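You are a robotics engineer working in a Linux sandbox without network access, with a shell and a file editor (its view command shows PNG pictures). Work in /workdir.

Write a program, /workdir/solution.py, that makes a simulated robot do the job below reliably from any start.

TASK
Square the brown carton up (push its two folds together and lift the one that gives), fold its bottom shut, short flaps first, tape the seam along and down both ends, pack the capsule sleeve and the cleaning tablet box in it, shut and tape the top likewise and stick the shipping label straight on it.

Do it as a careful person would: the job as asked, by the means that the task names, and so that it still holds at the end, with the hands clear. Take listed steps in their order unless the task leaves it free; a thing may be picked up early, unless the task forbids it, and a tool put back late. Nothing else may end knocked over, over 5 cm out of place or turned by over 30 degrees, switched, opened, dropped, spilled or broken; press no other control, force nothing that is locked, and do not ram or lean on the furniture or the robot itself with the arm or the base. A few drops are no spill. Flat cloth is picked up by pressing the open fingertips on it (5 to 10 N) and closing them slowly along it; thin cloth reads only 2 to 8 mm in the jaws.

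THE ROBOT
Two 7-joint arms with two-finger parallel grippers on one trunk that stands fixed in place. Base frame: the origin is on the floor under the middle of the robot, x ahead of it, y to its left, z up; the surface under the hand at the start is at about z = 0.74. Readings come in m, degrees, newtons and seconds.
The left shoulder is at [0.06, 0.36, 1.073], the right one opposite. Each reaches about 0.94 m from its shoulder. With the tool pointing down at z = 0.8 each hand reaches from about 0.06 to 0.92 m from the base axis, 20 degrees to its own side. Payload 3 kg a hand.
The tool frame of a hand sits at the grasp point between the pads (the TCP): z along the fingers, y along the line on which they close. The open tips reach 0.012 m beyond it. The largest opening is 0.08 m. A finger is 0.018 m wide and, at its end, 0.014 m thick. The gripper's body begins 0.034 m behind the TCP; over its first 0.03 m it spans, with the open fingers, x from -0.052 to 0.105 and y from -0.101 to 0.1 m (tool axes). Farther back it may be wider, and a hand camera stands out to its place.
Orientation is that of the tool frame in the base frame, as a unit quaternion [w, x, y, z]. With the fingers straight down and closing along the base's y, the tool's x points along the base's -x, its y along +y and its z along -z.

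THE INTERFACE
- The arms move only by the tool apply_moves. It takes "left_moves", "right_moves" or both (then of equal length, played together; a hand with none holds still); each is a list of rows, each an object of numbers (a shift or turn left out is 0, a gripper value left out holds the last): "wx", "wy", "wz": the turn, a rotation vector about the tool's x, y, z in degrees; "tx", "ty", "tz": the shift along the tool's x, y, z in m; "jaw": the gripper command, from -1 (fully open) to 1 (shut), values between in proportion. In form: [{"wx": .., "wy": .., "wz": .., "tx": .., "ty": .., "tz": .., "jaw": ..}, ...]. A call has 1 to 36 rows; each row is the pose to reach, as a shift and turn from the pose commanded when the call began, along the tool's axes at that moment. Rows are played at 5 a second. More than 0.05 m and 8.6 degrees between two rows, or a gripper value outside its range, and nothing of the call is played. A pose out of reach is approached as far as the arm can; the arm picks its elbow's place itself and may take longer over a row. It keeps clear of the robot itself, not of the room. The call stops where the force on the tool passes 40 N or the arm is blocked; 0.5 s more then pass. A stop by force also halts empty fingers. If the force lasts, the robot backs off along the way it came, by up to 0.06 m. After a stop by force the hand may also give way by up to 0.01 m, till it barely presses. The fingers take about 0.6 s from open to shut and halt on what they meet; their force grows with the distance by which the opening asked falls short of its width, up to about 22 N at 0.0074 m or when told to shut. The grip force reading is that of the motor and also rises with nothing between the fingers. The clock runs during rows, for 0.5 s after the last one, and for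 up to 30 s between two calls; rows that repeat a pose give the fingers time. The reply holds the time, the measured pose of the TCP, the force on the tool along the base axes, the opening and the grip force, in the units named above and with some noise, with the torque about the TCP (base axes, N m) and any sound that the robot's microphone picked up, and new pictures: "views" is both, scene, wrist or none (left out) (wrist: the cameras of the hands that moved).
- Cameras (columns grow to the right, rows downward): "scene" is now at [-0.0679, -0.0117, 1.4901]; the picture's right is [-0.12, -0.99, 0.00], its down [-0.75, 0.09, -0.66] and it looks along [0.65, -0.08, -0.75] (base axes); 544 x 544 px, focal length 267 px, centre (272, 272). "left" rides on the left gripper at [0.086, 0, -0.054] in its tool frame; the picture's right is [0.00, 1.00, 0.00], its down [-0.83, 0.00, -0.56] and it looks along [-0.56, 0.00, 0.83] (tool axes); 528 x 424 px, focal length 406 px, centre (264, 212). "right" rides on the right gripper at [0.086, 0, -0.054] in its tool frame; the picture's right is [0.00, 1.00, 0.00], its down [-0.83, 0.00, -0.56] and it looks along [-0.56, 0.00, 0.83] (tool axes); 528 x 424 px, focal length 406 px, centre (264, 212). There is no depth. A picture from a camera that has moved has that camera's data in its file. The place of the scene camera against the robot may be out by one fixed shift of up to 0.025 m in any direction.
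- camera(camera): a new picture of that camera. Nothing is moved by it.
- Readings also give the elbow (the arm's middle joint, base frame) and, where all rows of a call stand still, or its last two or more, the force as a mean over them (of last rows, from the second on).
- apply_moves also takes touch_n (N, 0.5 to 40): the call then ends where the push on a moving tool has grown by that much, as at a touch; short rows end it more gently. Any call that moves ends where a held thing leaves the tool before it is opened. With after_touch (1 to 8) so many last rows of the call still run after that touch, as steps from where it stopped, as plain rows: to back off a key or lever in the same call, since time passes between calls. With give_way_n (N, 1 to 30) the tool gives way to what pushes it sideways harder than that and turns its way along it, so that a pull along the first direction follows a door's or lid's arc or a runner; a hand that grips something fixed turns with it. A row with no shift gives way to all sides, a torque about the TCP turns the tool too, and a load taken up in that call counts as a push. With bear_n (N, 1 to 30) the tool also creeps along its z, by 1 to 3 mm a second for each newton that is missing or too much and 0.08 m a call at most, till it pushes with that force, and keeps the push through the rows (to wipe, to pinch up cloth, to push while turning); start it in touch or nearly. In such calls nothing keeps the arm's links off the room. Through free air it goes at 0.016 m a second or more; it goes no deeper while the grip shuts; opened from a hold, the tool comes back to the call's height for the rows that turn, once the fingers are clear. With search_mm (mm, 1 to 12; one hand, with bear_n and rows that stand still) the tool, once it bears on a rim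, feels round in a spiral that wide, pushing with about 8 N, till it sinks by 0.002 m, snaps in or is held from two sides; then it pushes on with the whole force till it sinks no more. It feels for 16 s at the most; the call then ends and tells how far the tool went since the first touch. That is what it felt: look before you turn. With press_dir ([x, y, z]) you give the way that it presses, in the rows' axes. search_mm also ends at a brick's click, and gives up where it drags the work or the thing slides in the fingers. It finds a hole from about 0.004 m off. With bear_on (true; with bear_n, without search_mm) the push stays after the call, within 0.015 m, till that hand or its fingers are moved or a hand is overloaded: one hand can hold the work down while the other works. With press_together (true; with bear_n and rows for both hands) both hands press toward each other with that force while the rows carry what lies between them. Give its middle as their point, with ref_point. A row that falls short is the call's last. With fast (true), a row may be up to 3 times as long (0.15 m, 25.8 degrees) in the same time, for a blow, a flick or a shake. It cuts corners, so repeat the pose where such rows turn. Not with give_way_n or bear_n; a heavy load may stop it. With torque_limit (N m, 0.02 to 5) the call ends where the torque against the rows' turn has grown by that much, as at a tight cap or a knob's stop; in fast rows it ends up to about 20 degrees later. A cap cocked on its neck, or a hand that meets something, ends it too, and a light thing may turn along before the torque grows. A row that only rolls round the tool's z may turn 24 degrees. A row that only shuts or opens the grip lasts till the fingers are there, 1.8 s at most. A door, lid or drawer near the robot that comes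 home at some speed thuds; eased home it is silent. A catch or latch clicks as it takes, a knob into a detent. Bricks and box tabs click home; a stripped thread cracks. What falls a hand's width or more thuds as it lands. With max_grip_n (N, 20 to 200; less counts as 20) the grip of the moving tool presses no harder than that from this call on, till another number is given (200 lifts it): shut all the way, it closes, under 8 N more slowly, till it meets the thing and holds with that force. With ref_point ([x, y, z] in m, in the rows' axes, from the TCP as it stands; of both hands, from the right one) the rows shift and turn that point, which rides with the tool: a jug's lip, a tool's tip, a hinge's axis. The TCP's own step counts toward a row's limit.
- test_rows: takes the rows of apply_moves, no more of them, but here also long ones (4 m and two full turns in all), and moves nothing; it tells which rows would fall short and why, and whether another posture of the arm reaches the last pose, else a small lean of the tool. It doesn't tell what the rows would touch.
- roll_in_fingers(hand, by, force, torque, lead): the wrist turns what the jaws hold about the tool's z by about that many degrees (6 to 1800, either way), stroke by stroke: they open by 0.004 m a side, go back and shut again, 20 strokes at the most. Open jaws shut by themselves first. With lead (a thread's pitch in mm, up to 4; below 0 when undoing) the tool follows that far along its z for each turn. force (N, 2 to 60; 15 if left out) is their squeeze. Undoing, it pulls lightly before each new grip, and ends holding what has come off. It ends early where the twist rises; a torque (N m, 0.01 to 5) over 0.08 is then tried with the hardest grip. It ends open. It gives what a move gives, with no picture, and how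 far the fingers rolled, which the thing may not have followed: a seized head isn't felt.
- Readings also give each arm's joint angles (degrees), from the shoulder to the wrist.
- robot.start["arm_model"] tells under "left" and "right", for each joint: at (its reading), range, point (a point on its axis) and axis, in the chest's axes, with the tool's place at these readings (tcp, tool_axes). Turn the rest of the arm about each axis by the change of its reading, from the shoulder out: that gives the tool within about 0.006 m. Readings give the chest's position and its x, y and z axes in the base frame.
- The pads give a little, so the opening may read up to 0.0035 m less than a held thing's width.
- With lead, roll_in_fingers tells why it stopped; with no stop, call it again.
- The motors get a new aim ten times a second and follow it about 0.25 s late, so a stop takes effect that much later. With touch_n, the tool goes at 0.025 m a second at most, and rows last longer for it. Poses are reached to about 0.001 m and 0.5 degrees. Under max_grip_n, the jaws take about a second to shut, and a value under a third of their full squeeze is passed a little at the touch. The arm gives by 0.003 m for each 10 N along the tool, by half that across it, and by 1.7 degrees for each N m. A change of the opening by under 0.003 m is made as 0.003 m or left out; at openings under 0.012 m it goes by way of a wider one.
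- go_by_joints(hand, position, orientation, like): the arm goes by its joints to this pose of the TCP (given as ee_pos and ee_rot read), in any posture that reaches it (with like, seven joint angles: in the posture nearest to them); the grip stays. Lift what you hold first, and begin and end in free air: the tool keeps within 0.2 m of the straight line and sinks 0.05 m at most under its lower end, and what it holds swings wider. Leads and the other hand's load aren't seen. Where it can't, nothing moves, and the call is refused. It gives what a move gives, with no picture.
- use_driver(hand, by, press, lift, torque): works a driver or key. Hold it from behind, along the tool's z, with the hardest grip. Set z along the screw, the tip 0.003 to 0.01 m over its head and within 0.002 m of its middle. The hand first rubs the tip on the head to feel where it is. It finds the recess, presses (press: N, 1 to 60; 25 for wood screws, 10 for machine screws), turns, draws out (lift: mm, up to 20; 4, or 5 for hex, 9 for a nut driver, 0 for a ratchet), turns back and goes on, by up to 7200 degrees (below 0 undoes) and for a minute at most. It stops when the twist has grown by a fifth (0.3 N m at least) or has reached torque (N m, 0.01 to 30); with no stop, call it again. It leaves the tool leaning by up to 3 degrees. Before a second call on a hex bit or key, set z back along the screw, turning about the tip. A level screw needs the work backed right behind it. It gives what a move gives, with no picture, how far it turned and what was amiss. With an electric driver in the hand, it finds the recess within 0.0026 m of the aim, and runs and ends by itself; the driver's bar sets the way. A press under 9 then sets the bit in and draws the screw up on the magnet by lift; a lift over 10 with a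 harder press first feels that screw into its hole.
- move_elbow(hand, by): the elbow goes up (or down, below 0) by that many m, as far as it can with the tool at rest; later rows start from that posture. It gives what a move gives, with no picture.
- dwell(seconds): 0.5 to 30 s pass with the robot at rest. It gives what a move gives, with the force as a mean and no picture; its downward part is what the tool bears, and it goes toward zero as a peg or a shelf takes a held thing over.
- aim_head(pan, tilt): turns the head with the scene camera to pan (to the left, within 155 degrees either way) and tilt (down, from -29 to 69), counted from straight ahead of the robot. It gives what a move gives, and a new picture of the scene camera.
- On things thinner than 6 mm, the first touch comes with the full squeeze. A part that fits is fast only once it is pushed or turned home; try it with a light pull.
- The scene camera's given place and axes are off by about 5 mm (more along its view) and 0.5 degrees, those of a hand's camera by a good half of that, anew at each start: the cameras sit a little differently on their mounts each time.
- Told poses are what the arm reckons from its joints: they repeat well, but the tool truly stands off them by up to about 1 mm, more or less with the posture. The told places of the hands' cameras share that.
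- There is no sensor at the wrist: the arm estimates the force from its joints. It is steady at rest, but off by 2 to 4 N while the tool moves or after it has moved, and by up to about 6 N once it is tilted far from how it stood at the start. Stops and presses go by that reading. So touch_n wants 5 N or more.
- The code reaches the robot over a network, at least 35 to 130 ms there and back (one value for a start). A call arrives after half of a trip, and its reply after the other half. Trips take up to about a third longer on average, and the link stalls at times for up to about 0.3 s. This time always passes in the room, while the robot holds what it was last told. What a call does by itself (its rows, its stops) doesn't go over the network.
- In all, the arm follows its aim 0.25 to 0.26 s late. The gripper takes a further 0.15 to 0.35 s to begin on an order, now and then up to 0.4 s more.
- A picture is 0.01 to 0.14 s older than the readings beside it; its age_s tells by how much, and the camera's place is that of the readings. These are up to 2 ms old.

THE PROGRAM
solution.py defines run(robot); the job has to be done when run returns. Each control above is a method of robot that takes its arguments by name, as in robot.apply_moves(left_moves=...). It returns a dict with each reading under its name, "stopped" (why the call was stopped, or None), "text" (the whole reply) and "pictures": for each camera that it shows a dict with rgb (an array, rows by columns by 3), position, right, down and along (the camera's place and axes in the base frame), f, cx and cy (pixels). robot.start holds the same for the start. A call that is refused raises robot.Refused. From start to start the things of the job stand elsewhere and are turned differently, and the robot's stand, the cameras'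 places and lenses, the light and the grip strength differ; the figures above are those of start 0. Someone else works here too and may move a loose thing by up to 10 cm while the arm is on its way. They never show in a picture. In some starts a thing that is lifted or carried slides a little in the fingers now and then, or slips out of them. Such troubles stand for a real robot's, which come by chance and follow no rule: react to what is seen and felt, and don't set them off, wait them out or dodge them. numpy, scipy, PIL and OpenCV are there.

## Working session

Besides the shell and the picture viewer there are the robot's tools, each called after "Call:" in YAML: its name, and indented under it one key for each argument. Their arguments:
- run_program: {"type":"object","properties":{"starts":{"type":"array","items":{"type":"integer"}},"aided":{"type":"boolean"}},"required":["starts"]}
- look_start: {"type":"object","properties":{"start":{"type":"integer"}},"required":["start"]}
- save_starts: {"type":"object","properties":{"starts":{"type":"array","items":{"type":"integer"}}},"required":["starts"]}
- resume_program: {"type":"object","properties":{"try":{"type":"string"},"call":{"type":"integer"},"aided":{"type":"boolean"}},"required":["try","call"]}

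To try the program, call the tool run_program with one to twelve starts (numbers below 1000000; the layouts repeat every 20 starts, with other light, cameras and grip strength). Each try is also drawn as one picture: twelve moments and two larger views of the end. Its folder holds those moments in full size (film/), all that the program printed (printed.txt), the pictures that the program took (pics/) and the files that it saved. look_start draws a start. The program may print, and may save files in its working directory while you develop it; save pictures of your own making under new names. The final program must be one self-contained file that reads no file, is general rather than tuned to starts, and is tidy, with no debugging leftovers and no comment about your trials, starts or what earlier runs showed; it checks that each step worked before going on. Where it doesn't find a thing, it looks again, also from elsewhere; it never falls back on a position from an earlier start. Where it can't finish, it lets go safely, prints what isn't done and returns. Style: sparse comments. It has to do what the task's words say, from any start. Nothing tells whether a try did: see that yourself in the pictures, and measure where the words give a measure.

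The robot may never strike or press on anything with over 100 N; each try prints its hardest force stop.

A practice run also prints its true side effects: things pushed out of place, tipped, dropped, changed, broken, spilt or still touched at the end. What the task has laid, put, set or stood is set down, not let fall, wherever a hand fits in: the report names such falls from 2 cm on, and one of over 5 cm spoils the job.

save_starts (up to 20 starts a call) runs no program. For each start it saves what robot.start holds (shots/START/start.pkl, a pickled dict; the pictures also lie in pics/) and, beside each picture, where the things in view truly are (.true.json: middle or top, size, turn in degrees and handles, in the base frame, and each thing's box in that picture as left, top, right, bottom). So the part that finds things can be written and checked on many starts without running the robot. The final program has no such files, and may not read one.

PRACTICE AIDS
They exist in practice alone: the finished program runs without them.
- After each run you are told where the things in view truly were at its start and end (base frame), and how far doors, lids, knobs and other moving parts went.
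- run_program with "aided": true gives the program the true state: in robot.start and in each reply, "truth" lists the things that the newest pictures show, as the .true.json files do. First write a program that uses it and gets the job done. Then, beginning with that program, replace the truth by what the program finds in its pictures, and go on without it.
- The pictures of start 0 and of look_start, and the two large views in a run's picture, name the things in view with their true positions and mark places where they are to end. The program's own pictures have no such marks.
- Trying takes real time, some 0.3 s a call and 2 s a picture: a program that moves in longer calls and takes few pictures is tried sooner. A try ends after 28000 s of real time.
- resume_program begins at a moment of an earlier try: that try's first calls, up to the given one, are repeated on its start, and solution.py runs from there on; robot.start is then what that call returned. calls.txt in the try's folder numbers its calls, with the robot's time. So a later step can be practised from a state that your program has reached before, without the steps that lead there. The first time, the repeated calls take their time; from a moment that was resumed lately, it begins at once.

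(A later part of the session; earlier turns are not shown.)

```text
truly, at the end (base frame, m): brown carton middle [0.529, -0.143, 0.792], turned -87.0 degrees; shipping label middle [0.485, -0.141, 0.845], turned 3.0 degrees; brown carton right top flap middle [0.461, -0.213, 0.839], turned to 90.0 degrees (shut 90.0, open 0.0); pale shelf middle [0.47, 0.47, 0.745], turned -90.0 degrees; brown carton right wall middle [0.462, -0.248, 0.792], turned to 89.8 degrees (shut 90.0, open 0.0); long dark post middle [0.665, 0.355, 0.832], turned -90.0 degrees; long dark post middle [0.665, 0.405, 0.832], turned -90.0 degrees; brass thumb nut middle [0.585, 0.36, 0.75], turned -90.0 degrees; brass thumb nut middle [0.585, 0.415, 0.75], turned -90.0 degrees; brown carton back top flap middle [0.422, -0.148, 0.843], turned to 90.3 degrees (shut 90.0, open 0.0); red tape gun middle [0.605, -0.481, 0.769], turned -1.0 degrees; short pale post middle [0.665, 0.455, 0.818], turned -90.0 degrees; folded orange t-shirt middle [0.572, -0.685, 0.791], turned -90.0 degrees; brown carton front top flap middle [0.494, -0.145, 0.843], turned to 90.3 degrees (shut 90.0, open 0.0); small carafe middle [0.495, 0.615, 0.774], turned -90.0 degrees; brown carton back wall middle [0.386, -0.15, 0.792], turned to 90.2 degrees (shut 90.0, open 0.0)
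truly, parts that move: brown carton back top flap turns from 90 (shut) to 0 (open) degrees: 0 at the start, -111.8 to 90.3 on the way, 90.3 at the end; brown carton back wall turns from 90 (shut) to 0 (open) degrees: 178 at the start, 47.3 to 178 on the way, 90.2 at the end; brown carton back bottom flap turns from 90 (shut) to 0 (open) degrees: 0 at the start, 0 to 90.4 on the way, 90 at the end; brown carton front top flap turns from 90 (shut) to 0 (open) degrees: 0 at the start, -111.1 to 90.3 on the way, 90.3 at the end; brown carton left top flap turns from 90 (shut) to 0 (open) degrees: 0 at the start, 0 to 135.4 on the way, 90 at the end; brown carton left wall turns from 90 (shut) to 0 (open) degrees: 2 at the start, 2 to 132.7 on the way, 89.8 at the end; brown carton front bottom flap turns from 90 (shut) to 0 (open) degrees: 0 at the start, 0 to 90.4 on the way, 90 at the end; brown carton left bottom flap turns from 90 (shut) to 0 (open) degrees: 0 at the start, 0 to 149.5 on the way, 89.7 at the end
END 16

start 619: the program ran to its end; ended at 975 s after 379 calls; force stops 0; side effects: capsule sleeve was let fall 2 cm into its place; cleaning tablet box was let fall 3 cm into its place; picture: runs/136_start619/film.png
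truly, at the start (base frame, m): brown carton middle [0.487, 0.055, 0.742], turned -67.0 degrees; capsule sleeve middle [0.706, 0.147, 0.76], turned -70.0 degrees; brown carton inside top [0.446, 0.037, 0.813], turned -67.0 degrees; cleaning tablet box middle [0.697, -0.166, 0.757], turned 49.0 degrees; shipping label middle [0.539, 0.261, 0.815], turned -57.0 degrees; label feeder middle [0.561, 0.275, 0.777], turned -57.0 degrees; brown carton back bottom flap middle [0.463, -0.108, 0.751], turned to 0.0 degrees (shut 90.0, open 0.0); brown carton back wall middle [0.543, -0.074, 0.751], turned to 178.0 degrees (shut 90.0, open 0.0); red tape gun middle [0.576, -0.333, 0.769], turned 3.0 degrees; brown carton back top flap middle [0.622, -0.04, 0.751], turned to 0.0 degrees (shut 90.0, open 0.0); brown carton left top flap middle [0.551, 0.115, 0.748], turned to 0.0 degrees (shut 90.0, open 0.0); brown carton left wall middle [0.475, 0.082, 0.748], turned to 2.0 degrees (shut 90.0, open 0.0); long dark post middle [0.665, 0.505, 0.832], turned -90.0 degrees; brown carton front top flap middle [0.566, 0.089, 0.742], turned to 0.0 degrees (shut 90.0, open 0.0); brown carton front bottom flap middle [0.408, 0.02, 0.742], turned to 0.0 degrees (shut 90.0, open 0.0); brass thumb nut middle [0.585, 0.51, 0.75], turned -90.0 degrees
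truly, at the end (base frame, m): brown carton middle [0.488, -0.054, 0.792], turned -88.0 degrees; shipping label middle [0.443, -0.056, 0.845], turned 3.0 degrees; folded orange t-shirt middle [0.572, -0.535, 0.791], turned -90.0 degrees; label feeder middle [0.561, 0.275, 0.777], turned -57.0 degrees; folded orange t-shirt middle [0.572, -0.54, 0.771], turned -89.0 degrees; folded orange t-shirt middle [0.571, -0.533, 0.75], turned -91.0 degrees; red tape gun middle [0.581, -0.329, 0.769], turned 3.0 degrees; long dark post middle [0.665, 0.505, 0.832], turned -90.0 degrees; brown carton right top flap middle [0.419, -0.124, 0.839], turned to 90.0 degrees (shut 90.0, open 0.0); brown carton right wall middle [0.42, -0.159, 0.792], turned to 89.7 degrees (shut 90.0, open 0.0); long dark post middle [0.665, 0.555, 0.832], turned -90.0 degrees; brown carton left wall middle [0.412, 0.044, 0.792], turned to 89.7 degrees (shut 90.0, open 0.0); brown carton left top flap middle [0.414, 0.009, 0.839], turned to 90.0 degrees (shut 90.0, open 0.0); pale shelf middle [0.47, 0.62, 0.745], turned -90.0 degrees
truly, parts that move: brown carton back bottom flap turns from 90 (shut) to 0 (open) degrees: 0 at the start, 0 to 90.4 on the way, 90 at the end; brown carton back wall turns from 90 (shut) to 0 (open) degrees: 178 at the start, 47.2 to 178 on the way, 90.3 at the end; brown carton back top flap turns from 90 (shut) to 0 (open) degrees: 0 at the start, -111.5 to 90.3 on the way, 90.3 at the end; brown carton left top flap turns from 90 (shut) to 0 (open) degrees: 0 at the start, 0 to 134.4 on the way, 90 at the end; brown carton left wall turns from 90 (shut) to 0 (open) degrees: 2 at the start, 2 to 132.8 on the way, 89.7 at the end; brown carton front top flap turns from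 90 (shut) to 0 (open) degrees: 0 at the start, -112 to 90.3 on the way, 90.3 at the end; brown carton front bottom flap turns from 90 (shut) to 0 (open) degrees: 0 at the start, 0 to 90.4 on the way, 90 at the end; brown carton left bottom flap turns from 90 (shut) to 0 (open) degrees: 0 at the start, 0 to 146.1 on the way, 89.7 at the end
END 16
```

View /workdir/runs/136_start617/film.png

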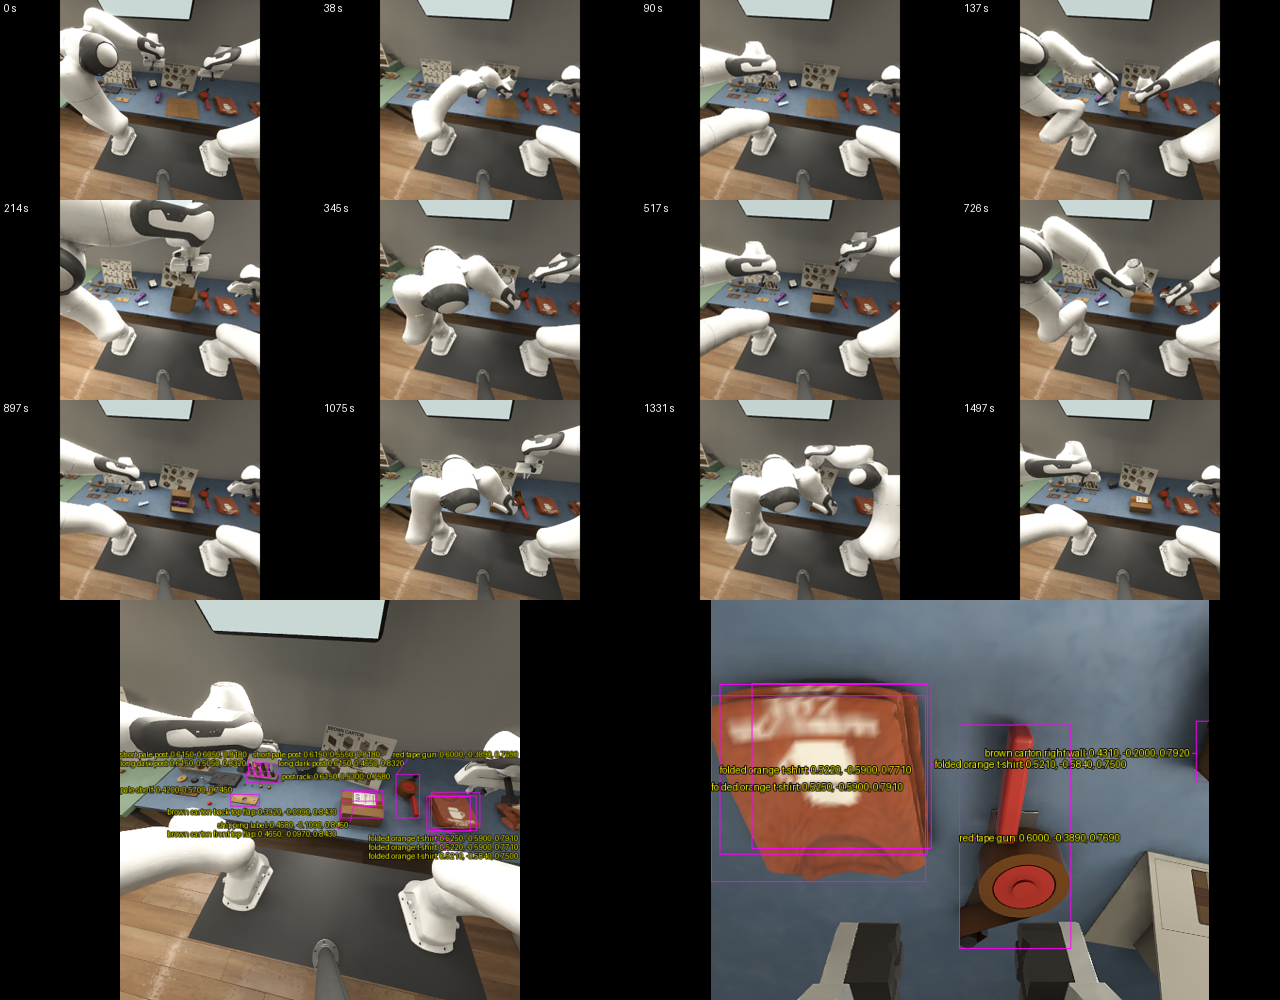

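```bash
cd /workdir && cp -r src src_ctx16a && cat src/a_base.py src/b_motion.py
```

```text
import collections
import contextlib
import itertools
from functools import partial

import cv2
import numpy as np
from scipy import ndimage
from scipy.spatial.transform import Rotation, Slerp

X, Y, Z = np.eye(3)
L, R = "left", "right"
HANDS = (L, R)
SIDE, OTHER = {L: 1, R: -1}, {L: R, R: L}
TABLE, MIDDLE = 0.74, -0.08

# A place is (x, y, yaw). The carton's x runs across its seam, its y along it.
HALF = np.array([0.0735, 0.1035, 0.0528])
FLAP = 0.071
UPSIDE_DOWN, LYING, UPRIGHT = TABLE + 0.121, TABLE + 0.0735, TABLE + 0.053
SLEEVE, TABLETS, GUN, LABEL, CARTON = "capsule sleeve", "tablet box", "tape gun", "label", "carton"
SIZE = {SLEEVE: (0.15, 0.04, 0.04), TABLETS: (0.11, 0.045, 0.035)}
GUN_Z = TABLE + 0.029
LABEL_HALF, LABEL_Z, LABEL_ACROSS = (0.057, 0.038), TABLE + 0.075, 0.028


class Failed(Exception):
    pass


class FellShort(Failed):
    pass


def V(*a):
    return np.array(a, float)


def unit(v):
    return np.asarray(v, float) / np.linalg.norm(v)


def rot(axis, degrees):
    x, y, z = axis
    k, a = np.array([[0, -z, y], [z, 0, -x], [-y, x, 0]]), np.radians(degrees)
    return np.eye(3) + np.sin(a) * k + (1 - np.cos(a)) * k @ k


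def frame(z, x):
    z = unit(z)
    x = unit(x - z * (x @ z))
    return np.column_stack([x, np.cross(z, x), z])


def down(yaw=0.0):
    return rot(Z, yaw) @ np.diag([-1.0, 1.0, -1.0])


def turn_between(a, b):
    return np.degrees(np.arccos(np.clip((np.trace(a.T @ b) - 1) / 2, -1, 1)))


def wrap(angle, period=360):
    return (angle + period / 2) % period - period / 2


def ramp(x, a, b):
    return float(np.clip((x - a) / (b - a), 0, 1))


def steps(a, b, size):
    return np.linspace(a, b, int(np.ceil(abs(b - a) / size)) + 1)[1:]


def part_way(a, b, k):
    return np.asarray(a) + (np.asarray(b) - a) * k


def axes(place, z=0.0):
    return V(place[0], place[1], z), rot(Z, place[2])


def placed(points, place):
    origin, K = axes(place)
    return origin + points @ K.T


def shifted(pose, by):
    return pose[0] + by, pose[1]


def block(xs, ys, zs):
    return np.array(list(itertools.product(xs, ys, zs)), float)


class Arm:
    """Kinematics, to choose postures that keep the elbow up and the joints off their limits."""

    def __init__(self, model, chest):
        self.q0 = np.radians(model["at"])
        self.low, self.high = np.radians(model["range"]).T
        self.low[3] = max(self.low[3], np.radians(35))
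        self.points = np.array(model["point"]) + chest
        self.axes = np.array([unit(a) for a in model["axis"]])
        self.tcp = np.array(model["tcp"]) + chest
        self.tool = Rotation.from_matrix(np.array(model["tool_axes"]).T).as_matrix()

    def forward(self, q):
        r, t, points, spins = np.eye(3), np.zeros(3), [], []
        for point, axis, angle in zip(self.points, self.axes, np.degrees(q - self.q0)):
            points.append(r @ point + t)
            spins.append(r @ axis)
            m = rot(spins[-1], angle)
            r, t = m @ r, m @ (t - points[-1]) + points[-1]
        p = r @ self.tcp + t
        return p, r @ self.tool, np.vstack([np.cross(spins, p - points).T, 0.3 * np.transpose(spins)])

    def solve(self, pose, q, rounds):
        for _ in range(rounds):
            at, tool, jac = self.forward(q)
            miss = np.r_[pose[0] - at, 0.3 * Rotation.from_matrix(pose[1] @ tool.T).as_rotvec()]
            if np.linalg.norm(miss) < 3e-4:
                break
            dq = jac.T @ np.linalg.solve(jac @ jac.T + 1e-4 * np.eye(6), miss)
            q = np.clip(q + dq * min(1, 0.4 / abs(dq).max()), self.low, self.high)
        return q, np.linalg.norm(miss)

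    def follow(self, poses, q):
        """The least distance from a joint limit along the poses, in degrees, and the last posture."""
        least = 180.0
        for pose in poses[:1] + path(poses[0], poses[1:], 0.07, 16):
            q, miss = self.solve(pose, q, 12)
            least = min(least, np.degrees(np.minimum(q - self.low, self.high - q)).min() - 1000 * miss)
            if least < -10:
                break
        return least, q

    def posture(self, poses):
        """A natural posture at poses[0] from which the arm can follow them all, and its margin."""
        found = []
        for twist, roll in itertools.product((0, 70, -70), (-150, -45, 60)):
            q = np.radians([20, 10, 0, 130, twist, 60, roll])
            for _ in range(3):
                q[2] = 0
                q, miss = self.solve(poses[0], q, 15)
            if all(abs(q - other).max() > 0.3 for other in found):
                found.append(q)
        margins = [self.follow(poses, q)[0] for q in found]
        costs = [abs(q[2]) + abs(q[0]) / 2 + max(0, abs(q[4]) - 1.8) + max(0, -q[5]) / 2 - min(m, 20) / 50 + 3 * (m < 0)
                 for q, m in zip(found, margins)]
        return found[np.argmin(costs)], margins[np.argmin(costs)]

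    def leading_to(self, poses, like, joint):
        """The posture at poses[0] from which the arm gets to the last pose with one joint as in `like`."""
        q = np.radians(like)
        for _ in range(10):
            q[joint] = np.radians(like[joint])
            q = self.solve(poses[-1], q, 15)[0]
        return self.follow(poses[::-1], q)[::-1]


def between(a, b, shares):
    turns = Slerp([0, 1], Rotation.from_matrix([a[1], b[1]]))(shares).as_matrix()
    return [(a[0] + (b[0] - a[0]) * k, r) for k, r in zip(shares, turns)]


def path(start, poses, step, turn=8.0):
    out = []
    for a, b in zip([start, *poses], poses):
        n = int(max(np.linalg.norm(b[0] - a[0]) / step, turn_between(a[1], b[1]) / turn) + 0.99)
        out += between(a, b, np.linspace(0, 1, n + 1)[1:]) if n else []
    return out or list(poses[-1:])


def nearest(poses, pose):
    return np.argmin([np.linalg.norm(p - pose[0]) + 0.003 * turn_between(r, pose[1]) for p, r in poses])


def levelled(pose):
    """The pose at a height for travelling: over the things, with the wrist under the lamp."""
    return V(*pose[0][:2], np.clip(pose[0][2], 1.03, 1.06)), pose[1]


class Bot:
    def __init__(self, robot):
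        self.robot, self.last, self.heard = robot, robot.start, ""
        self.arms = {h: Arm(robot.start["arm_model"][h], np.array(robot.start["chest position"])) for h in HANDS}
        self.aim = {h: self.pose(h) for h in HANDS}

    def pose(self, h):
        w, x, y, z = self.last[h + "_ee_rot"]
        return V(*self.last[h + "_ee_pos"]), Rotation.from_quat([x, y, z, w]).as_matrix()

    def force(self, h):
        return V(*self.last[h + "_contact_force"])

    def joints(self, h):
        return np.radians(self.last[h + "_joint angles"])

    def gap(self, h):
        return self.last[h + "_finger_gap"]

    def sync(self, *hands):
        self.aim.update({h: self.pose(h) for h in hands})

    def take(self, reply, touching=False):
        self.last = reply
        self.heard += " ".join(line for line in reply["text"].split("\n") if "heard" in line)
        if reply["stopped"]:
            self.sync(*HANDS)
            if not touching:
                raise Failed(f"the arm was stopped: {reply['stopped']}")

    def rows(self, h, poses, gaps):
        at, tool = self.aim[h]
        rows = []
        for (p, r), gap in zip(poses, gaps):
            move = (*tool.T @ (p - at), *np.degrees(Rotation.from_matrix(tool.T @ r).as_rotvec()))
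            rows.append(dict(zip(("tx", "ty", "tz", "wx", "wy", "wz"), map(float, move))))
            if gap is not None:
                rows[-1]["jaw"] = float(np.clip(1 - gap / 0.04, -1, 1))
        return rows

    def play(self, paths, gaps=None, **options):
        """Plays one pose a row for each hand in paths; gaps holds an opening, or one for each row."""
        count = max(map(len, paths.values()))
        paths = {h: poses + poses[-1:] * (count - len(poses)) for h, poses in paths.items()}
        gaps = {h: np.broadcast_to((gaps or {}).get(h), count) for h in paths}
        for i in range(0, count, 36):
            moves = {h + "_moves": self.rows(h, poses[i:i + 36], gaps[h][i:]) for h, poses in paths.items()}
            self.aim.update({h: poses[i:i + 36][-1] for h, poses in paths.items()})
            self.take(self.robot.apply_moves(**moves, **options), "touch_n" in options)
            if self.last["stopped"]:
                return
            for h in paths:
                (p, r), (aim, tool) = self.pose(h), self.aim[h]
                if np.linalg.norm(p - aim) > 0.015 or turn_between(r, tool) > 6:
                    self.sync(*HANDS)
                    raise FellShort(f"the {h} arm fell short")

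    def creep(self, h, *poses, step=0.004, gap=None, **options):
        self.play({h: path(self.aim[h], poses, step)}, {h: gap}, **options)

    def lower(self, h, pose, slack=0.004):
        self.creep(h, pose, step=0.005, touch_n=10)
        if np.linalg.norm(self.aim[h][0] - pose[0]) > slack:
            raise Failed(f"the {h} hand met something")

    def move_all(self, routes, gaps=None, step=0.045):
        paths = {}
        for h, poses in routes.items():
            *early, before, end = [self.aim[h]] + path(self.aim[h], poses, step)
            paths[h] = (early + [before])[1:] + between(before, end, (0.6, 0.9, 1.0))
        self.play(paths, gaps)

    def move(self, h, *poses, step=0.045, gap=None):
        self.move_all({h: poses}, {h: gap}, step)

    def jaws(self, h, gap):
        self.play({h: [self.aim[h]] * 6}, {h: gap})

    def dwell(self, seconds):
        self.take(self.robot.dwell(seconds=seconds))

    def turn_joints(self, h, pose, posture):
        x, y, z, w = Rotation.from_matrix(pose[1]).as_quat().tolist()
        try:
            reply = self.robot.go_by_joints(hand=h, position=pose[0].tolist(), orientation=[w, x, y, z], like=np.degrees(posture).tolist())
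        except self.robot.Refused:
            way = [self.arms[h].forward(part_way(self.joints(h), posture, k)) for k in steps(0, 0.9, 0.1)]
            return self.move(h, *map(levelled, way), pose)
        self.aim[h] = pose
        self.take(reply)

    def drawn_in(self, h, pose, posture):
        """The pose moved toward the arm's own shoulder as far as this posture allows, and the posture there."""
        x, y, _ = pose[0]
        for share in (1, 0.6, 0.3, 0):
            near = shifted(pose, share * V(min(0, 0.5 - x), SIDE[h] * max(0, 0.2 - SIDE[h] * (y - MIDDLE)), 0))
            slack, q = self.arms[h].follow([pose, near], posture)
            if slack > 5:
                break
        return near, q

    def enter(self, routes, gaps=None, like=None):
        """Takes each hand over the things to the first of its poses, in a posture that suits them all."""
        ways = {}
        for h in sorted(routes, key=lambda h: abs(self.aim[h][0][1] - MIDDLE)):
            arm, poses = self.arms[h], [levelled(routes[h][0]), *routes[h]]
            best, margin = arm.posture(poses) if like is None else arm.leading_to(poses, *like)
            aside, posture = self.drawn_in(h, poses[0], best)
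            way = [levelled(self.aim[h])] + [aside] * (len(routes) > 1)
            on_the_way, q = arm.follow([self.aim[h], *way, poses[0]], self.joints(h))
            if on_the_way < 2 or abs(q - best).max() > (0.1 if like else 0.35) or arm.follow(poses, q)[0] < min(15, margin - 2):
                with contextlib.suppress(FellShort):
                    self.move(h, way[0])
                    if way[0][0][0] > 0.52:
                        self.move(h, self.drawn_in(h, way[0], self.joints(h))[0])
                self.turn_joints(h, aside, posture)
                way = []
            elif len(routes) > 1:
                self.move(h, *way)
                way = []
            ways[h] = way + poses[:2]
        self.move_all(ways, gaps)
```

```bash
cd /workdir && cat src/c_vision.py src/d_poses.py
```

```text
CAMERA_AT = V(0.086, 0, -0.054)
CAMERA_AXES = np.array([[0, 1, 0], [-0.8264, 0, -0.5631], [-0.5631, 0, 0.8264]])
# Two edges at which a finger's dark tip meets its white shank: tool frame, y from the pad.
FINGER_EDGES = np.array([[[0.009, 0.0091, 0.0093], [0.009, 0.0091, -0.0053]], [[0.009, 0.008, -0.0053], [0.0, 0.0082, -0.0053]]])


def disc(x, y, radius, zs):
    return np.array([(x + radius * np.cos(a), y + radius * np.sin(a), z) for a in np.arange(16) * np.pi / 8 for z in zs])


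def flat_shape():
    return [block((-0.121, 0.121), (-0.1715, 0.1715), (TABLE, TABLE + 0.008))]


def tube_shape(lean=0.0, far=0.121):
    points = block((-0.121, far), (-HALF[1], HALF[1]), (TABLE, TABLE + 2 * HALF[0]))
    return [points + np.outer(points[:, 2] - LYING, np.tan(np.radians(lean)) * Y)]


def box_shape(z, short=90.0, long=90.0):
    """The standing carton with its middle at height z and its upper flaps folded in by these angles."""
    parts = [block((-HALF[0], HALF[0]), (-HALF[1], HALF[1]), (TABLE, z + 0.05))]
    for angle, out, reach, width, up in ((short, Y, 0.1025, 0.068, 0.0465), (long, X, 0.0725, 0.1, 0.051)):
        a = np.radians(min(angle, 90))
        for s in (-1, 1):
            parts.append(np.array([(z + up + d * np.cos(a)) * Z + s * (reach - d * np.sin(a)) * out + w * np.cross(Z, out)
                                   for d in (0, FLAP) for w in (-width, width)]))
    return parts


def gun_shape():
    return [block((-0.058, 0.069), (-0.01, 0.01), (TABLE + 0.016, TABLE + 0.042)), disc(0.13, 0.026, 0.037, [TABLE + 0.055])]


def gun_body():
    return [block((-0.06, 0.09), (-0.012, 0.015), (TABLE, TABLE + 0.045)), disc(0.13, 0.026, 0.054, (TABLE, TABLE + 0.058)),
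            block((0.17, 0.247), (-0.045, -0.005), (TABLE, TABLE + 0.058))]


def fallen(points, lie):
    """Points of the gun, moved to how it lies after a fall: (x, y, yaw, z, pitch, roll)."""
    return placed((points - GUN_Z * Z) @ (rot(Y, lie[4]) @ rot(X, lie[5])).T + lie[3] * Z, lie)


def goods_shape(name):
    length, width, height = SIZE[name]
    return [block((-length / 2, length / 2), (-width / 2, width / 2), (TABLE, TABLE + height))]


def label_shape(z=LABEL_Z):
    return [block((-LABEL_HALF[0], LABEL_HALF[0]), (-LABEL_HALF[1], LABEL_HALF[1]), [z])]


def feeder_shape():
    return [block((-0.034, 0.086), (-0.059, 0.059), (TABLE, LABEL_Z - 0.001))] + label_shape()


def within(x, low, high, soft=0.05):
    return np.clip(0.5 + np.minimum(x - low, high - x) / (2 * soft), 0, 1)


def climb(score, start, stride, halvings):
    at, stride = np.array(start, float), np.array(stride, float)
    best = score(at)
    for _ in range(halvings):
        for _ in range(12):
            before = best
            for move in filter(any, (*np.diag(stride), *np.diag(-stride))):
                rating = score(at + move)
                if rating > best:
                    at, best = at + move, rating
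            if best == before:
                break
        stride /= 2
    return at, best


def greys(picture, blur):
    return cv2.GaussianBlur(np.log(picture["rgb"].astype(np.float32).mean(2) + 8), (0, 0), blur)


def pixels_at(image, picture, rays):
    pixels = rays[..., :2] / rays[..., 2:] * picture["f"] + (picture["cx"], picture["cy"]) - 0.5
    return cv2.remap(image, np.float32(pixels), None, cv2.INTER_LINEAR, borderMode=cv2.BORDER_REPLICATE)


class Lens:
    """What is learnt about one camera: the table's tint in it, and how it sits off its told place."""

    def __init__(self):
        self.tint, self.shift, self.tilt = None, np.zeros(3), np.eye(3)

    def place(self, picture):
        told = np.array([picture["right"], picture["down"], picture["along"]], float)
        return np.array(picture["position"]) + self.shift @ told, self.tilt @ told

    def calibrate(self, pictures, gap):
        for _ in range(2):
            self.find_shift(pictures, gap)
            self.find_tilt(pictures)
        self.find_shift(pictures, gap)

    def find_shift(self, pictures, gap):
        picture, grey = pictures[0], np.mean([greys(picture, 0.8) for picture in pictures], 0)
        edge = np.vstack([np.linspace(*ends, 16)[1:-1] for ends in FINGER_EDGES]) + gap / 2 * Y
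        sides = [(np.vstack([edge + k * Y, (edge + k * Y) * (1, -1, 1)]) - CAMERA_AT) @ CAMERA_AXES.T for k in (4e-4, -4e-4)]

        def contrast(shifts):
            light, dark = (pixels_at(grey, picture, (points - np.reshape(shifts, (-1, 1, 3))) @ self.tilt.T) for points in sides)
            return np.clip(light - dark, -1, 1.2).mean(1)

        across = np.linspace(-0.007, 0.007, 29)
        shifts = block(across, across, 2 * across)
        shift, rating = climb(lambda v: contrast(v)[0], shifts[contrast(shifts).argmax()], (3e-4, 3e-4, 6e-4), 4)
        if rating > 0.4:
            self.shift = shift

    def find_tilt(self, pictures):
        """Two pictures from one place, rolled about the line of sight, agree only under the true tilt."""
        details = [greys(picture, 1.2) - greys(picture, 5) for picture in pictures]
        (eye, axes_now), across = self.place(pictures[0]), np.linspace(-0.36, 0.36, 140)
        rays = block(across, across, [1])
        rays = rays[np.hypot(*rays.T[:2]) < 0.36] @ axes_now
        points = eye + rays * (TABLE - eye[2]) / rays[:, 2:]

        def agreement(angles):
            self.tilt = rot(X, angles[0]) @ rot(Y, angles[1])
            places = [self.place(picture) for picture in pictures]
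            return np.corrcoef([pixels_at(detail, picture, (points[None] - at) @ turn.T)[0]
                                for detail, picture, (at, turn) in zip(details, pictures, places)])[0, 1]

        angles, rating = climb(agreement, (0, 0), (0.3, 0.3), 6)
        agreement(angles * (rating > 0.5))


class View:
    def __init__(self, picture, lens, edge=0.0, gap=0.08):
        self.eye, self.axes = lens.place(picture)
        self.f, self.centre = picture["f"], V(picture["cx"], picture["cy"]) - 0.5
        self.rgb = rgb = cv2.GaussianBlur(picture["rgb"].astype(np.float32), (0, 0), 0.7) + 4
        self.shape = rgb.shape[:2]
        tint = np.log(rgb[..., ::2] / rgb[..., 1:2])
        ground = self.on_plane(np.dstack(np.indices(self.shape)[::-1]), TABLE)
        fingers = [block((-0.011, 0.011), (s * (gap / 2 - 0.003), s * (gap / 2 + 0.024)), (0.014, -0.034)) for s in (-1, 1)]
        fingers = self.draw([self.eye + ((part - CAMERA_AT) @ CAMERA_AXES.T - lens.shift) @ self.axes for part in fingers], (0, 0, 0))
        self.over_table = (ground[..., 0] > edge) & (fingers == 0)
        if lens.tint is None:
            sample = tint[(abs(ground[..., 0] - 0.6) < 0.22) & (abs(ground[..., 1]) < 0.6)]
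            sample = sample[within(sample[:, 1] - sample[:, 0], 0.1, 0.7) > 0.5]
            lens.tint = np.median(sample, 0)
            for _ in range(3):
                lens.tint = np.median(sample[np.linalg.norm(sample - lens.tint, axis=1) < 0.1], 0)
        red, blue = np.moveaxis(tint - lens.tint, 2, 0)
        overexposed = rgb[..., 2] > 254
        self.table = within(red, -0.17, 0.07, 0.025) * np.maximum(within(blue, -0.07, 0.2, 0.025), overexposed)
        self.light = rgb[..., 1] / min(165, np.median(rgb[..., 1][self.table >= min(0.5, self.table.max())]))
        neutral = within(red, 0.05, 0.3, 0.025) * within(blue, -0.32, -0.05, 0.025)
        bright = within(self.light, 1.35, 9, 0.15)
        self.colours = {
            CARTON: within(red, 0.2, 0.85) * within(blue, -1.6, -0.3),
            GUN: within(red, 0.88, 3, 0.1) * within(blue, -0.62, 0.1, 0.1),
            "purple": within(red, 0.25, 2) * within(blue, 0.1, 2),
            "stripe": within(red, -3, -0.3) * within(blue, 0.1, 2),
            "grey": neutral,
            LABEL: neutral * bright}
        glare = bright * within(red, 0.05, 0.6) * within(blue, -0.28, 2)
        self.colours[SLEEVE] = np.maximum(self.colours["purple"], glare)
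        self.colours["red"] = np.maximum(self.colours[GUN], within(red, 0.5, 3, 0.1) * within(blue, -0.3, 0.05))
        self.colours[TABLETS] = np.maximum(within(red, -3, -0.17), neutral * within(self.light, 0.55, 9, 0.1))
        scale = self.f / abs(self.eye[2] - TABLE)
        inner = ndimage.distance_transform_edt(cv2.blur(self.table, (5, 5)) < 0.5) > 0.07 * scale
        large = ndimage.distance_transform_edt(~inner) < 0.07 * scale + 2 if inner.any() else inner
        beside_paper = ndimage.distance_transform_edt(cv2.blur(neutral, (5, 5)) < 0.7) < 0.03 * scale
        self.weights = {SLEEVE: 1 - 0.5 * glare, CARTON: 1 - 0.7 * beside_paper}
        self.colours[TABLETS] = np.maximum(self.colours[TABLETS] * ~large, within(red, -3, -0.17))
        for name, size in ((SLEEVE, 0.008), (TABLETS, 0.005), (LABEL, 0.008)):
            k = int(size * scale) // 2 * 2 + 3
            self.colours[name] = cv2.morphologyEx(self.colours[name], cv2.MORPH_CLOSE, np.ones((k, k)))

    def project(self, points):
        d = (points - self.eye) @ self.axes.T
        return self.centre + self.f * d[..., :2] / np.maximum(d[..., 2:], 0.02)

    def on_plane(self, pixels, z):
        rays = (pixels - self.centre) / self.f @ self.axes[:2] + self.axes[2]
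        return self.eye + rays * (z - self.eye[2]) / np.minimum(rays[..., 2:], -1e-3)

    def sample(self, image, points):
        return cv2.remap(np.float32(image), np.float32(self.project(points)), None, cv2.INTER_LINEAR)

    def draw(self, parts, place):
        mask = np.zeros(self.shape, np.uint8)
        for part in parts:
            cv2.fillConvexPoly(mask, cv2.convexHull(np.int32(16 * self.project(placed(part, place)))), 1, shift=4)
        return mask

    def total(self, image, parts, place=(0, 0, 0)):
        mask = self.draw(parts, place)
        return cv2.mean(image, mask)[0] * cv2.countNonZero(mask)

    def evidence(self, colour):
        """For each pixel, how much it speaks for (above 0) or against a thing of this colour being there."""
        own, weight = self.colours[colour], self.weights.get(colour, 1)
        against = {LABEL: 1.0, CARTON: 0.25 + 0.75 * np.maximum(self.table, self.colours["grey"])}.get(colour, 0.25 + 0.75 * self.table)
        return cv2.GaussianBlur(np.float32((own * weight - (1 - own) * against) * self.over_table), (0, 0), 1.0)

    def fit(self, colour, shape, guesses, stride=(0.016, 0.016, 8), halvings=7, whole=True):
        """Lays the outline of shape(*rest) over that colour. Gives (x, y, yaw, *rest) and the match. Near ties go to the first guess."""
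        evidence = self.evidence(colour)

        def score(v):
            return self.total(evidence, shape(*v[3:]), v)

        results = [climb(score, guess, stride, 2) for guess in guesses]
        rough = max(results, key=lambda result: result[1] * (1.012 if result is results[0] else 1))[0]
        best = climb(score, rough, np.array(stride) / 4, halvings - 2)[0]
        parts = shape(*best[3:])
        return best, self.match(colour, parts, best) * (self.share_seen(parts, best) if whole else 1)

    def match(self, colour, parts, place):
        inside, own = self.draw(parts, place), np.float32(self.colours[colour])
        rim = cv2.dilate(inside, np.ones((11, 11))) - cv2.dilate(inside, np.ones((3, 3)))
        return cv2.mean(own, inside * self.over_table)[0] * (1 - cv2.mean(own, rim * self.over_table)[0])

    def share_seen(self, parts, place):
        pixels = self.project(placed(np.vstack(parts), place))
        return np.mean(np.all((pixels > -10) & (pixels < V(*self.shape[::-1]) + 10), axis=1))

    def holds(self, name, carton):
        opening = self.draw([block((-0.07, 0.07), (-0.1, 0.1), [UPRIGHT + 0.05])], carton)
        colour = self.colours["purple"] if name == SLEEVE else self.colours["grey"] * (self.light > 0.4)
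        return cv2.mean(np.float32(colour), opening)[0] > 0.045

    def tape_contrast(self, carton, side, z):
        """How much the middle of an end wall differs in colour from its flanks at this height."""
        def colour(xs):
            points = placed(block(xs, [side * HALF[1]], z + np.linspace(-0.005, 0.005, 11)), carton)
            return np.log(self.sample(self.rgb, points[None])[0].mean(0))

        middle, flank = np.linspace(-0.01, 0.01, 21), np.linspace(0.04, 0.055, 16)
        return np.linalg.norm(colour(middle) - (colour(flank) + colour(-flank)) / 2)

    def table_starts(self):
        """For lines across the table, the x at which its top begins."""
        xs, ys = np.arange(0.1, 0.5, 0.002), np.arange(-0.6, 0.5, 0.02)
        points = block(xs, ys, [TABLE]).reshape(len(xs), len(ys), 3)
        top = self.sample(self.table, points) > 0.5
        first = np.argmax(ndimage.binary_opening(top, np.ones((12, 1))), 0)
        in_sight = self.sample(np.ones(self.shape), points)[first - 4, np.arange(len(ys))] > 0.99
        return list(xs[first][in_sight & (first > 4)])

    def blobs(self, colour, z, least):
        """The middles, at height z, of the largest patches of a colour within reach."""
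        mask = np.uint8((self.colours[colour] > 0.5) & self.over_table)
        _, _, stats, middles = cv2.connectedComponentsWithStats(mask)
        points = self.on_plane(middles[1:], z)
        areas = stats[1:, 4] * (np.linalg.norm(points - self.eye, axis=1) / self.f) ** 2
        good = (areas > least) & (points[:, 0] < 0.85) & (abs(points[:, 1]) < 0.65)
        return points[good][np.argsort(-areas[good])][:5]

    def search(self, name, shape):
        """Looks all over the picture for a thing. Gives the best match and its place."""
        colour, least, turns = {CARTON: (CARTON, 0.012, (-45, 0, 45)), GUN: (GUN, 0.0012, range(0, 360, 30)),
                                SLEEVE: ("purple", 0.0004, (0, 45, 90, 135)), TABLETS: ("stripe", 0.0001, (0, 45, 90, 135)),
                                LABEL: (LABEL, 0.002, (-60, 0, 60))}[name]
        rated = [(0.0, None)]
        for middle in self.blobs(colour, np.vstack(shape())[:, 2].mean(), least):
            offset = V(0.11, 0.02, 0) * (name == GUN)
            place, match = self.fit(name, shape, [(*(middle - rot(Z, a) @ offset)[:2], a) for a in turns], halvings=6)
            place[2] = wrap(place[2], 360 if name == GUN else 180)
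            if name == LABEL:
                rim = self.draw(feeder_shape(), place) - self.draw(label_shape(), place)
                match *= cv2.mean(np.float32((self.light < 1.25) & (self.colours["grey"] + (self.light < 0.45) > 0.3)), rim)[0]
            rated.append((match, place))
        return max(rated, key=lambda result: result[0])


def fit_fallen_gun(views, carton, place, edge):
    """Finds how the gun lies from the red of its handle and hub, and the table that its head hides. Also gives the match."""
    (handle, hub), head, room = gun_shape(), gun_body()[1:], Room(solid(carton[:1], place))
    images = [(np.maximum(view.evidence("red"), np.float32(view.draw(carton, place)) - 1), np.float32(view.table)) for view in views]
    corners = np.vstack([handle, *head])

    def reds(view, lie):
        over, under = np.linalg.norm(fallen(V(GUN_Z + 1, GUN_Z - 1)[:, None] * Z, lie) - view.eye, axis=1)
        parts = (handle, hub) if over < under else (np.minimum(handle, (0.05, 1, 1)), hub[hub[:, 1] > 0.039] - 0.051 * Z)
        return [fallen(part, lie) for part in parts]

    def score(lie):
        hiding, points = [fallen(part, lie) for part in head], fallen(corners, lie)
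        seen = sum(view.total(red, reds(view, lie)) - 0.3 * view.total(table, hiding) for view, (red, table) in zip(views, images))
        return seen - 2e5 * max(0, TABLE - 0.008 - points[:, 2].min(), -0.015 - room.clearance(points), edge + 0.02 - hiding[0][:, 0].mean())

    def best(guesses, stride=V(0.012, 0.012, 8, 0.012, 8, 24)):
        return max((climb(score, guess, stride, 2) for guess in sorted(guesses, key=score)[-7:]), key=lambda result: result[1])[0]

    guesses = []
    for pitch, roll in ((-21, -90), (-8, 90), *itertools.product((-20, 0, 12, 25, 40), (0, 180))):
        z = TABLE - fallen(corners, (0, 0, 0, 0, pitch, roll))[:, 2].min()
        guesses += [V(*at[:2], yaw, z, pitch, roll) for view in views for at in view.blobs("red", z, 0.0006) for yaw in range(0, 360, 15)]
    if not guesses:
        return None, 0.0
    x, y, yaw, z, pitch, roll = best(guesses)
    lie = best([V(x, y, yaw + 90 - 90 * s, z, s * pitch, roll + turn) for s in (1, -1) for turn in (0, 90, 180, 270)])
    lie = climb(score, lie, (0.006, 0.006, 4, 0.006, 4, 12), 4)[0]
    return lie, sorted(view.match("red", reds(view, lie)[:1], (0, 0, 0)) for view in views)[-2]
# Poses are (position, rotation) of a hand, in the axes of the thing that they work on.
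LOOKOUT = {L: (V(0.35, 0.27, 1.25), rot(Z, -12) @ rot(Y, 12) @ down()),
           R: (V(0.35, -0.39, 1.25), rot(Z, 12) @ rot(Y, 12) @ down())}
HOME = {L: (V(0.38, 0.36, 1.06), down()), R: (V(0.38, -0.46, 1.06), down())}
ASIDE = {L: (V(0.42, 0.54, 1.06), down()), R: (V(0.42, -0.6, 1.06), down())}
GUN_GRIP, GUN_ROLLER = V(0.056, 0, 0), V(0.235, -0.033, 0)
GUN_TAIL, GUN_HUB, GUN_NOSE, HANGING_Z = V(-0.035, 0, GUN_Z), V(0.128, 0.024, GUN_Z), V(0.247, 0, GUN_Z), 1.085
GUN_TOOL = rot(Y, -17.5) @ down()
WRIST_CLEAR = (70, 25, -15, 125, 25, 0, -10), 6
ELBOW_OUT = (-90, -60, 115, 158, 120, 48, -88), 1


def on(place, pose):
    origin, K = axes(place)
    return origin + K @ pose[0], K @ pose[1]


def raised(pose, z):
    return V(*pose[0][:2], max(z, pose[0][2])), pose[1]


def touch(at, r, toward, gap=0.0, finger=0):
    """The pose in which the fingertips' leading corner, edge or face, seen along `toward`, lies at `at`."""
    corners = np.array([r @ V(x, side * (gap / 2 + y), 0.012) for x in (-0.009, 0.009) for y in (0, 0.014)
                        for side in (-1, 1) if side * finger >= 0])
    depth = corners @ toward
    weight = np.exp((depth - depth.max()) / 0.0007)
    lead = weight @ corners / weight.sum()
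    return at - lead - toward * (depth.max() - lead @ toward), r


def view_pose(h, target, distance, lean=20):
    along = unit(V(np.tan(np.radians(lean)), -0.15 * SIDE[h], -1))
    r = frame(along, Y) @ CAMERA_AXES
    return target - distance * along - r @ CAMERA_AT, r


def side_view(target, yaw):
    return target - down(yaw) @ (0.42 * CAMERA_AXES[2] + CAMERA_AT), down(yaw)


def rolled(pose, angle):
    """The hand turned about its camera's line of sight."""
    r = pose[1] @ rot(unit(CAMERA_AXES[2]), angle)
    return pose[0] + (pose[1] - r) @ CAMERA_AT, r


def square_pose(h, a, push=0.0, press=0.003):
    """The end walls have risen by a degrees. The left hand backs one fold, the right one hooks the other."""
    fold, s = V(0, 0.17 - 0.06 * ramp(a, 30, 75), TABLE), np.radians(a)
    if h == L:
        tilt, away = 7 + 23 * ramp(a, 30, 70), ramp(a, 105, 130)
        r = rot(X, -tilt) @ down(-90)
        out = max(0, 0.012 - 0.08 / np.tan(np.radians(min(a, 105)))) + 0.1 * away
        up = 0.001 + 0.018 * np.sin(np.radians(tilt)) + 0.003 * ramp(a, 15, 30) + 0.12 * away
        return fold + V(0, out, up) - r @ V(-0.009, 0, 0.012), r
    tilt = 10 - 5 * ramp(a, 55, 85) - 5 * ramp(a, 100, 120)
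    r = rot(X, tilt) @ down()
    along = -0.2 - 0.14 * np.cos(s) + push + (0.002 - push) * ramp(a, 5, 30)
    up = 0.0036 + 0.14 * np.sin(s) + (0.0035 - 0.046 * np.sin(np.radians(tilt)) - press) * ramp(a, 70, 95)
    return fold + V(0, along, up) - r @ V(0, -0.023, 0.012), r


# Quarter turns of the carton: its middle's height before and after, where it is clamped, the hands' first pitch.
FLIPS = ((LYING, UPSIDE_DOWN, V(-0.015, 0, 0.02), -30), (UPSIDE_DOWN, LYING, V(-0.03, 0, 0), -35),
         (LYING, UPRIGHT, V(-0.03, 0, 0.02), -50))


def flip_pose(h, flip, k, lift=0.0, out=-0.002):
    before, after, grip, pitch = flip
    s, a = SIDE[h], 90 * k * (before != after)
    height = TABLE + (before - TABLE) * np.cos(np.radians(a)) + (after - TABLE) * np.sin(np.radians(a)) + lift
    r = rot(Y, pitch + a) @ rot(X, s * 28) @ frame(-s * Y, Z) @ rot(X, -10 if h == L else 14)
    return touch(rot(Y, a) @ grip + V(0, s * (HALF[1] + out), height), r, -s * Y)


def flap_pose(hinge, inward, angle, r, reach, off, gap, finger=0):
    a = np.radians(angle)
    normal = np.sin(a) * Z - np.cos(a) * inward
    return touch(hinge + reach * (np.cos(a) * Z + np.sin(a) * inward) + (0.00175 + off) * normal, r, -normal, gap, finger)


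def short_pose(z, h, a, off=0.0):
    s = SIDE[h]
    r = rot(X, -s * np.interp(a, (0, 90, 135), (35, 25, 20))) @ down()
    return flap_pose(V(-0.008, s * 0.102, z + 0.0465), -s * Y, a, r, 0.038, off, 0.08, -s)


def long_pose(z, h, a, off=0.0):
    s, lean = -SIDE[h], np.interp(a, (-65, -25, 10), (0, 15, 30))
    r, hinge = rot(Y, s * lean) @ down(90 + 90 * s), V(s * 0.072, 0, z + 0.051)
    if a < -lean:
        return hinge + FLAP * rot(Y, -s * a) @ Z + r @ V(0.0105 + off, 0, 0.001), r
    return flap_pose(hinge, -s * X, a, r, np.interp(a, (40, 70), (0.058, 0.042)), off, 0.06)


def spread_pose(z, h, a, off=0.0):
    s = -SIDE[h]
    r = rot(Y, s * np.interp(a, (30, 90), (30, 18))) @ down(90 + 90 * s)
    off += 0.013 * np.tan(np.radians(max(0, 30 - a)))
    return flap_pose(V(s * 0.072, 0, z + 0.051), s * X, a, r, np.interp(a, (30, 70), (0.058, 0.05)), off, 0.06)


def hold_pose(z, along, up):
    return touch(V(0, along, z + HALF[2] + up), rot(Z, -45) @ rot(Y, -28) @ down(), -Z, 0.06)


def gun_grasp():
    return GUN_GRIP + GUN_Z * Z, GUN_TOOL


def gun_pose(z, along, up, pitch=-85, slid=0.0):
    """The roller's axis lies over the seam at y = along, `up` above the carton's top."""
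    x = rot(X, -pitch) @ -Y
    gun = np.column_stack([x, np.cross(X, x), X])
    return V(0, along, z + HALF[2] + up) + gun @ (GUN_GRIP - GUN_ROLLER - slid * X), gun @ GUN_TOOL


def gun_detour(z):
    """From the right, behind the hand that holds the flaps, to the left end wall."""
    ways = [(V(x, y, 1.065), rot(Y, a) @ GUN_TOOL) for x, y, a in ((0.12, -0.28, 45), (0.11, 0.07, 45), (0.06, 0.16, 62))]
    return ways + [gun_pose(z, 0.15, 0), gun_pose(z, 0.138, -0.045)]


def tail_pose(pitch, turn, lean=0.0):
    """The gun stands on its nose, which is the origin, and pivots in the fingers that hold its tail."""
    return rot(Y, pitch) @ (GUN_TAIL - GUN_NOSE) + (TABLE + 0.029 * np.cos(np.radians(pitch))) * Z, rot(Y, lean) @ down(turn)


def hub_pose(turn, up):
    return touch(V(0, 0, TABLE + 0.056 + up), down(turn), -Z, 0.07)


def end_view(h, z):
    r = rot(X, -20 * SIDE[h]) @ down(-90 * SIDE[h])
    return V(0, SIDE[h] * HALF[1], z + 0.02) - r @ (0.2 * CAMERA_AXES[2] + CAMERA_AT), r


def grasp_pose(name, lean=28, roll=0):
    """Near the thing's rear end and leaning back from the rest of it, or more upright and nearer its middle."""
    length, _, height = SIZE[name]
    at = V((0.016 - length / 2) * lean / 28, 0, TABLE + height / 2) + rot(X, roll) @ Z * (height / 2 - 0.004)
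    return at, rot(X, roll) @ rot(Y, -lean) @ down(180)


def pack_pose(side, end, z):
    return V(side * 0.023, -end * 0.035, z), rot(Y, -side * 6) @ down(-90 * end)


def pinch_pose(h, swing, at, pitch=45):
    """Fingers one above the other, pitched down along x and swung to their arm's side, with their tips at `at`."""
    r = frame(rot(Y, pitch) @ X, -SIDE[h] * Y) @ rot(Y, swing)
    return at - 0.012 * r[:, 2], r


def peel_poses(h, swing, label, pitch):
    """Up to the label's free end, bending it up as the fingers close, and off the feeder."""
    bent = [pinch_pose(h, swing, V(-0.019, 0, LABEL_Z + 0.005 * k) - (0.02 + 1e-4 * swing) * rot(Y, k * pitch) @ X, pitch)
            for k in np.linspace(0, 1, 8)]
    before = [shifted(bent[0], up * Z - 0.04 * rot(Y, pitch) @ X) for up in (0.04, 0)]
    return [on(label, pose) for pose in before + bent + [shifted(bent[-1], V(-0.03, 0, up)) for up in (0.06, 0.16)]]


def lay_poses(h, swing, carton):
    """The label's loose end touches down, the rest is drawn out flat, and the fingers slide off it."""
    far_end = (LABEL_ACROSS, -SIDE[h] * LABEL_HALF[0], -90 * SIDE[h])
    tips = ((0.06, 0.15), (0.058, 0.085), (0.063, 0.075), (0.078, 0.055), (0.088, 0.035), (0.09, 0.02), (0.12, 0.02), (0.14, 0.12))
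    return [on(carton, on(far_end, pinch_pose(h, swing, V(-back, 0, UPRIGHT + HALF[2] + up)))) for back, up in tips]


def dab_pose(h, along, up):
    s = SIDE[h]
    return touch(V(LABEL_ACROSS, s * along, UPRIGHT + HALF[2] + up), rot(X, -22 * s) @ down(-90 * s), -Z, 0.03)
```

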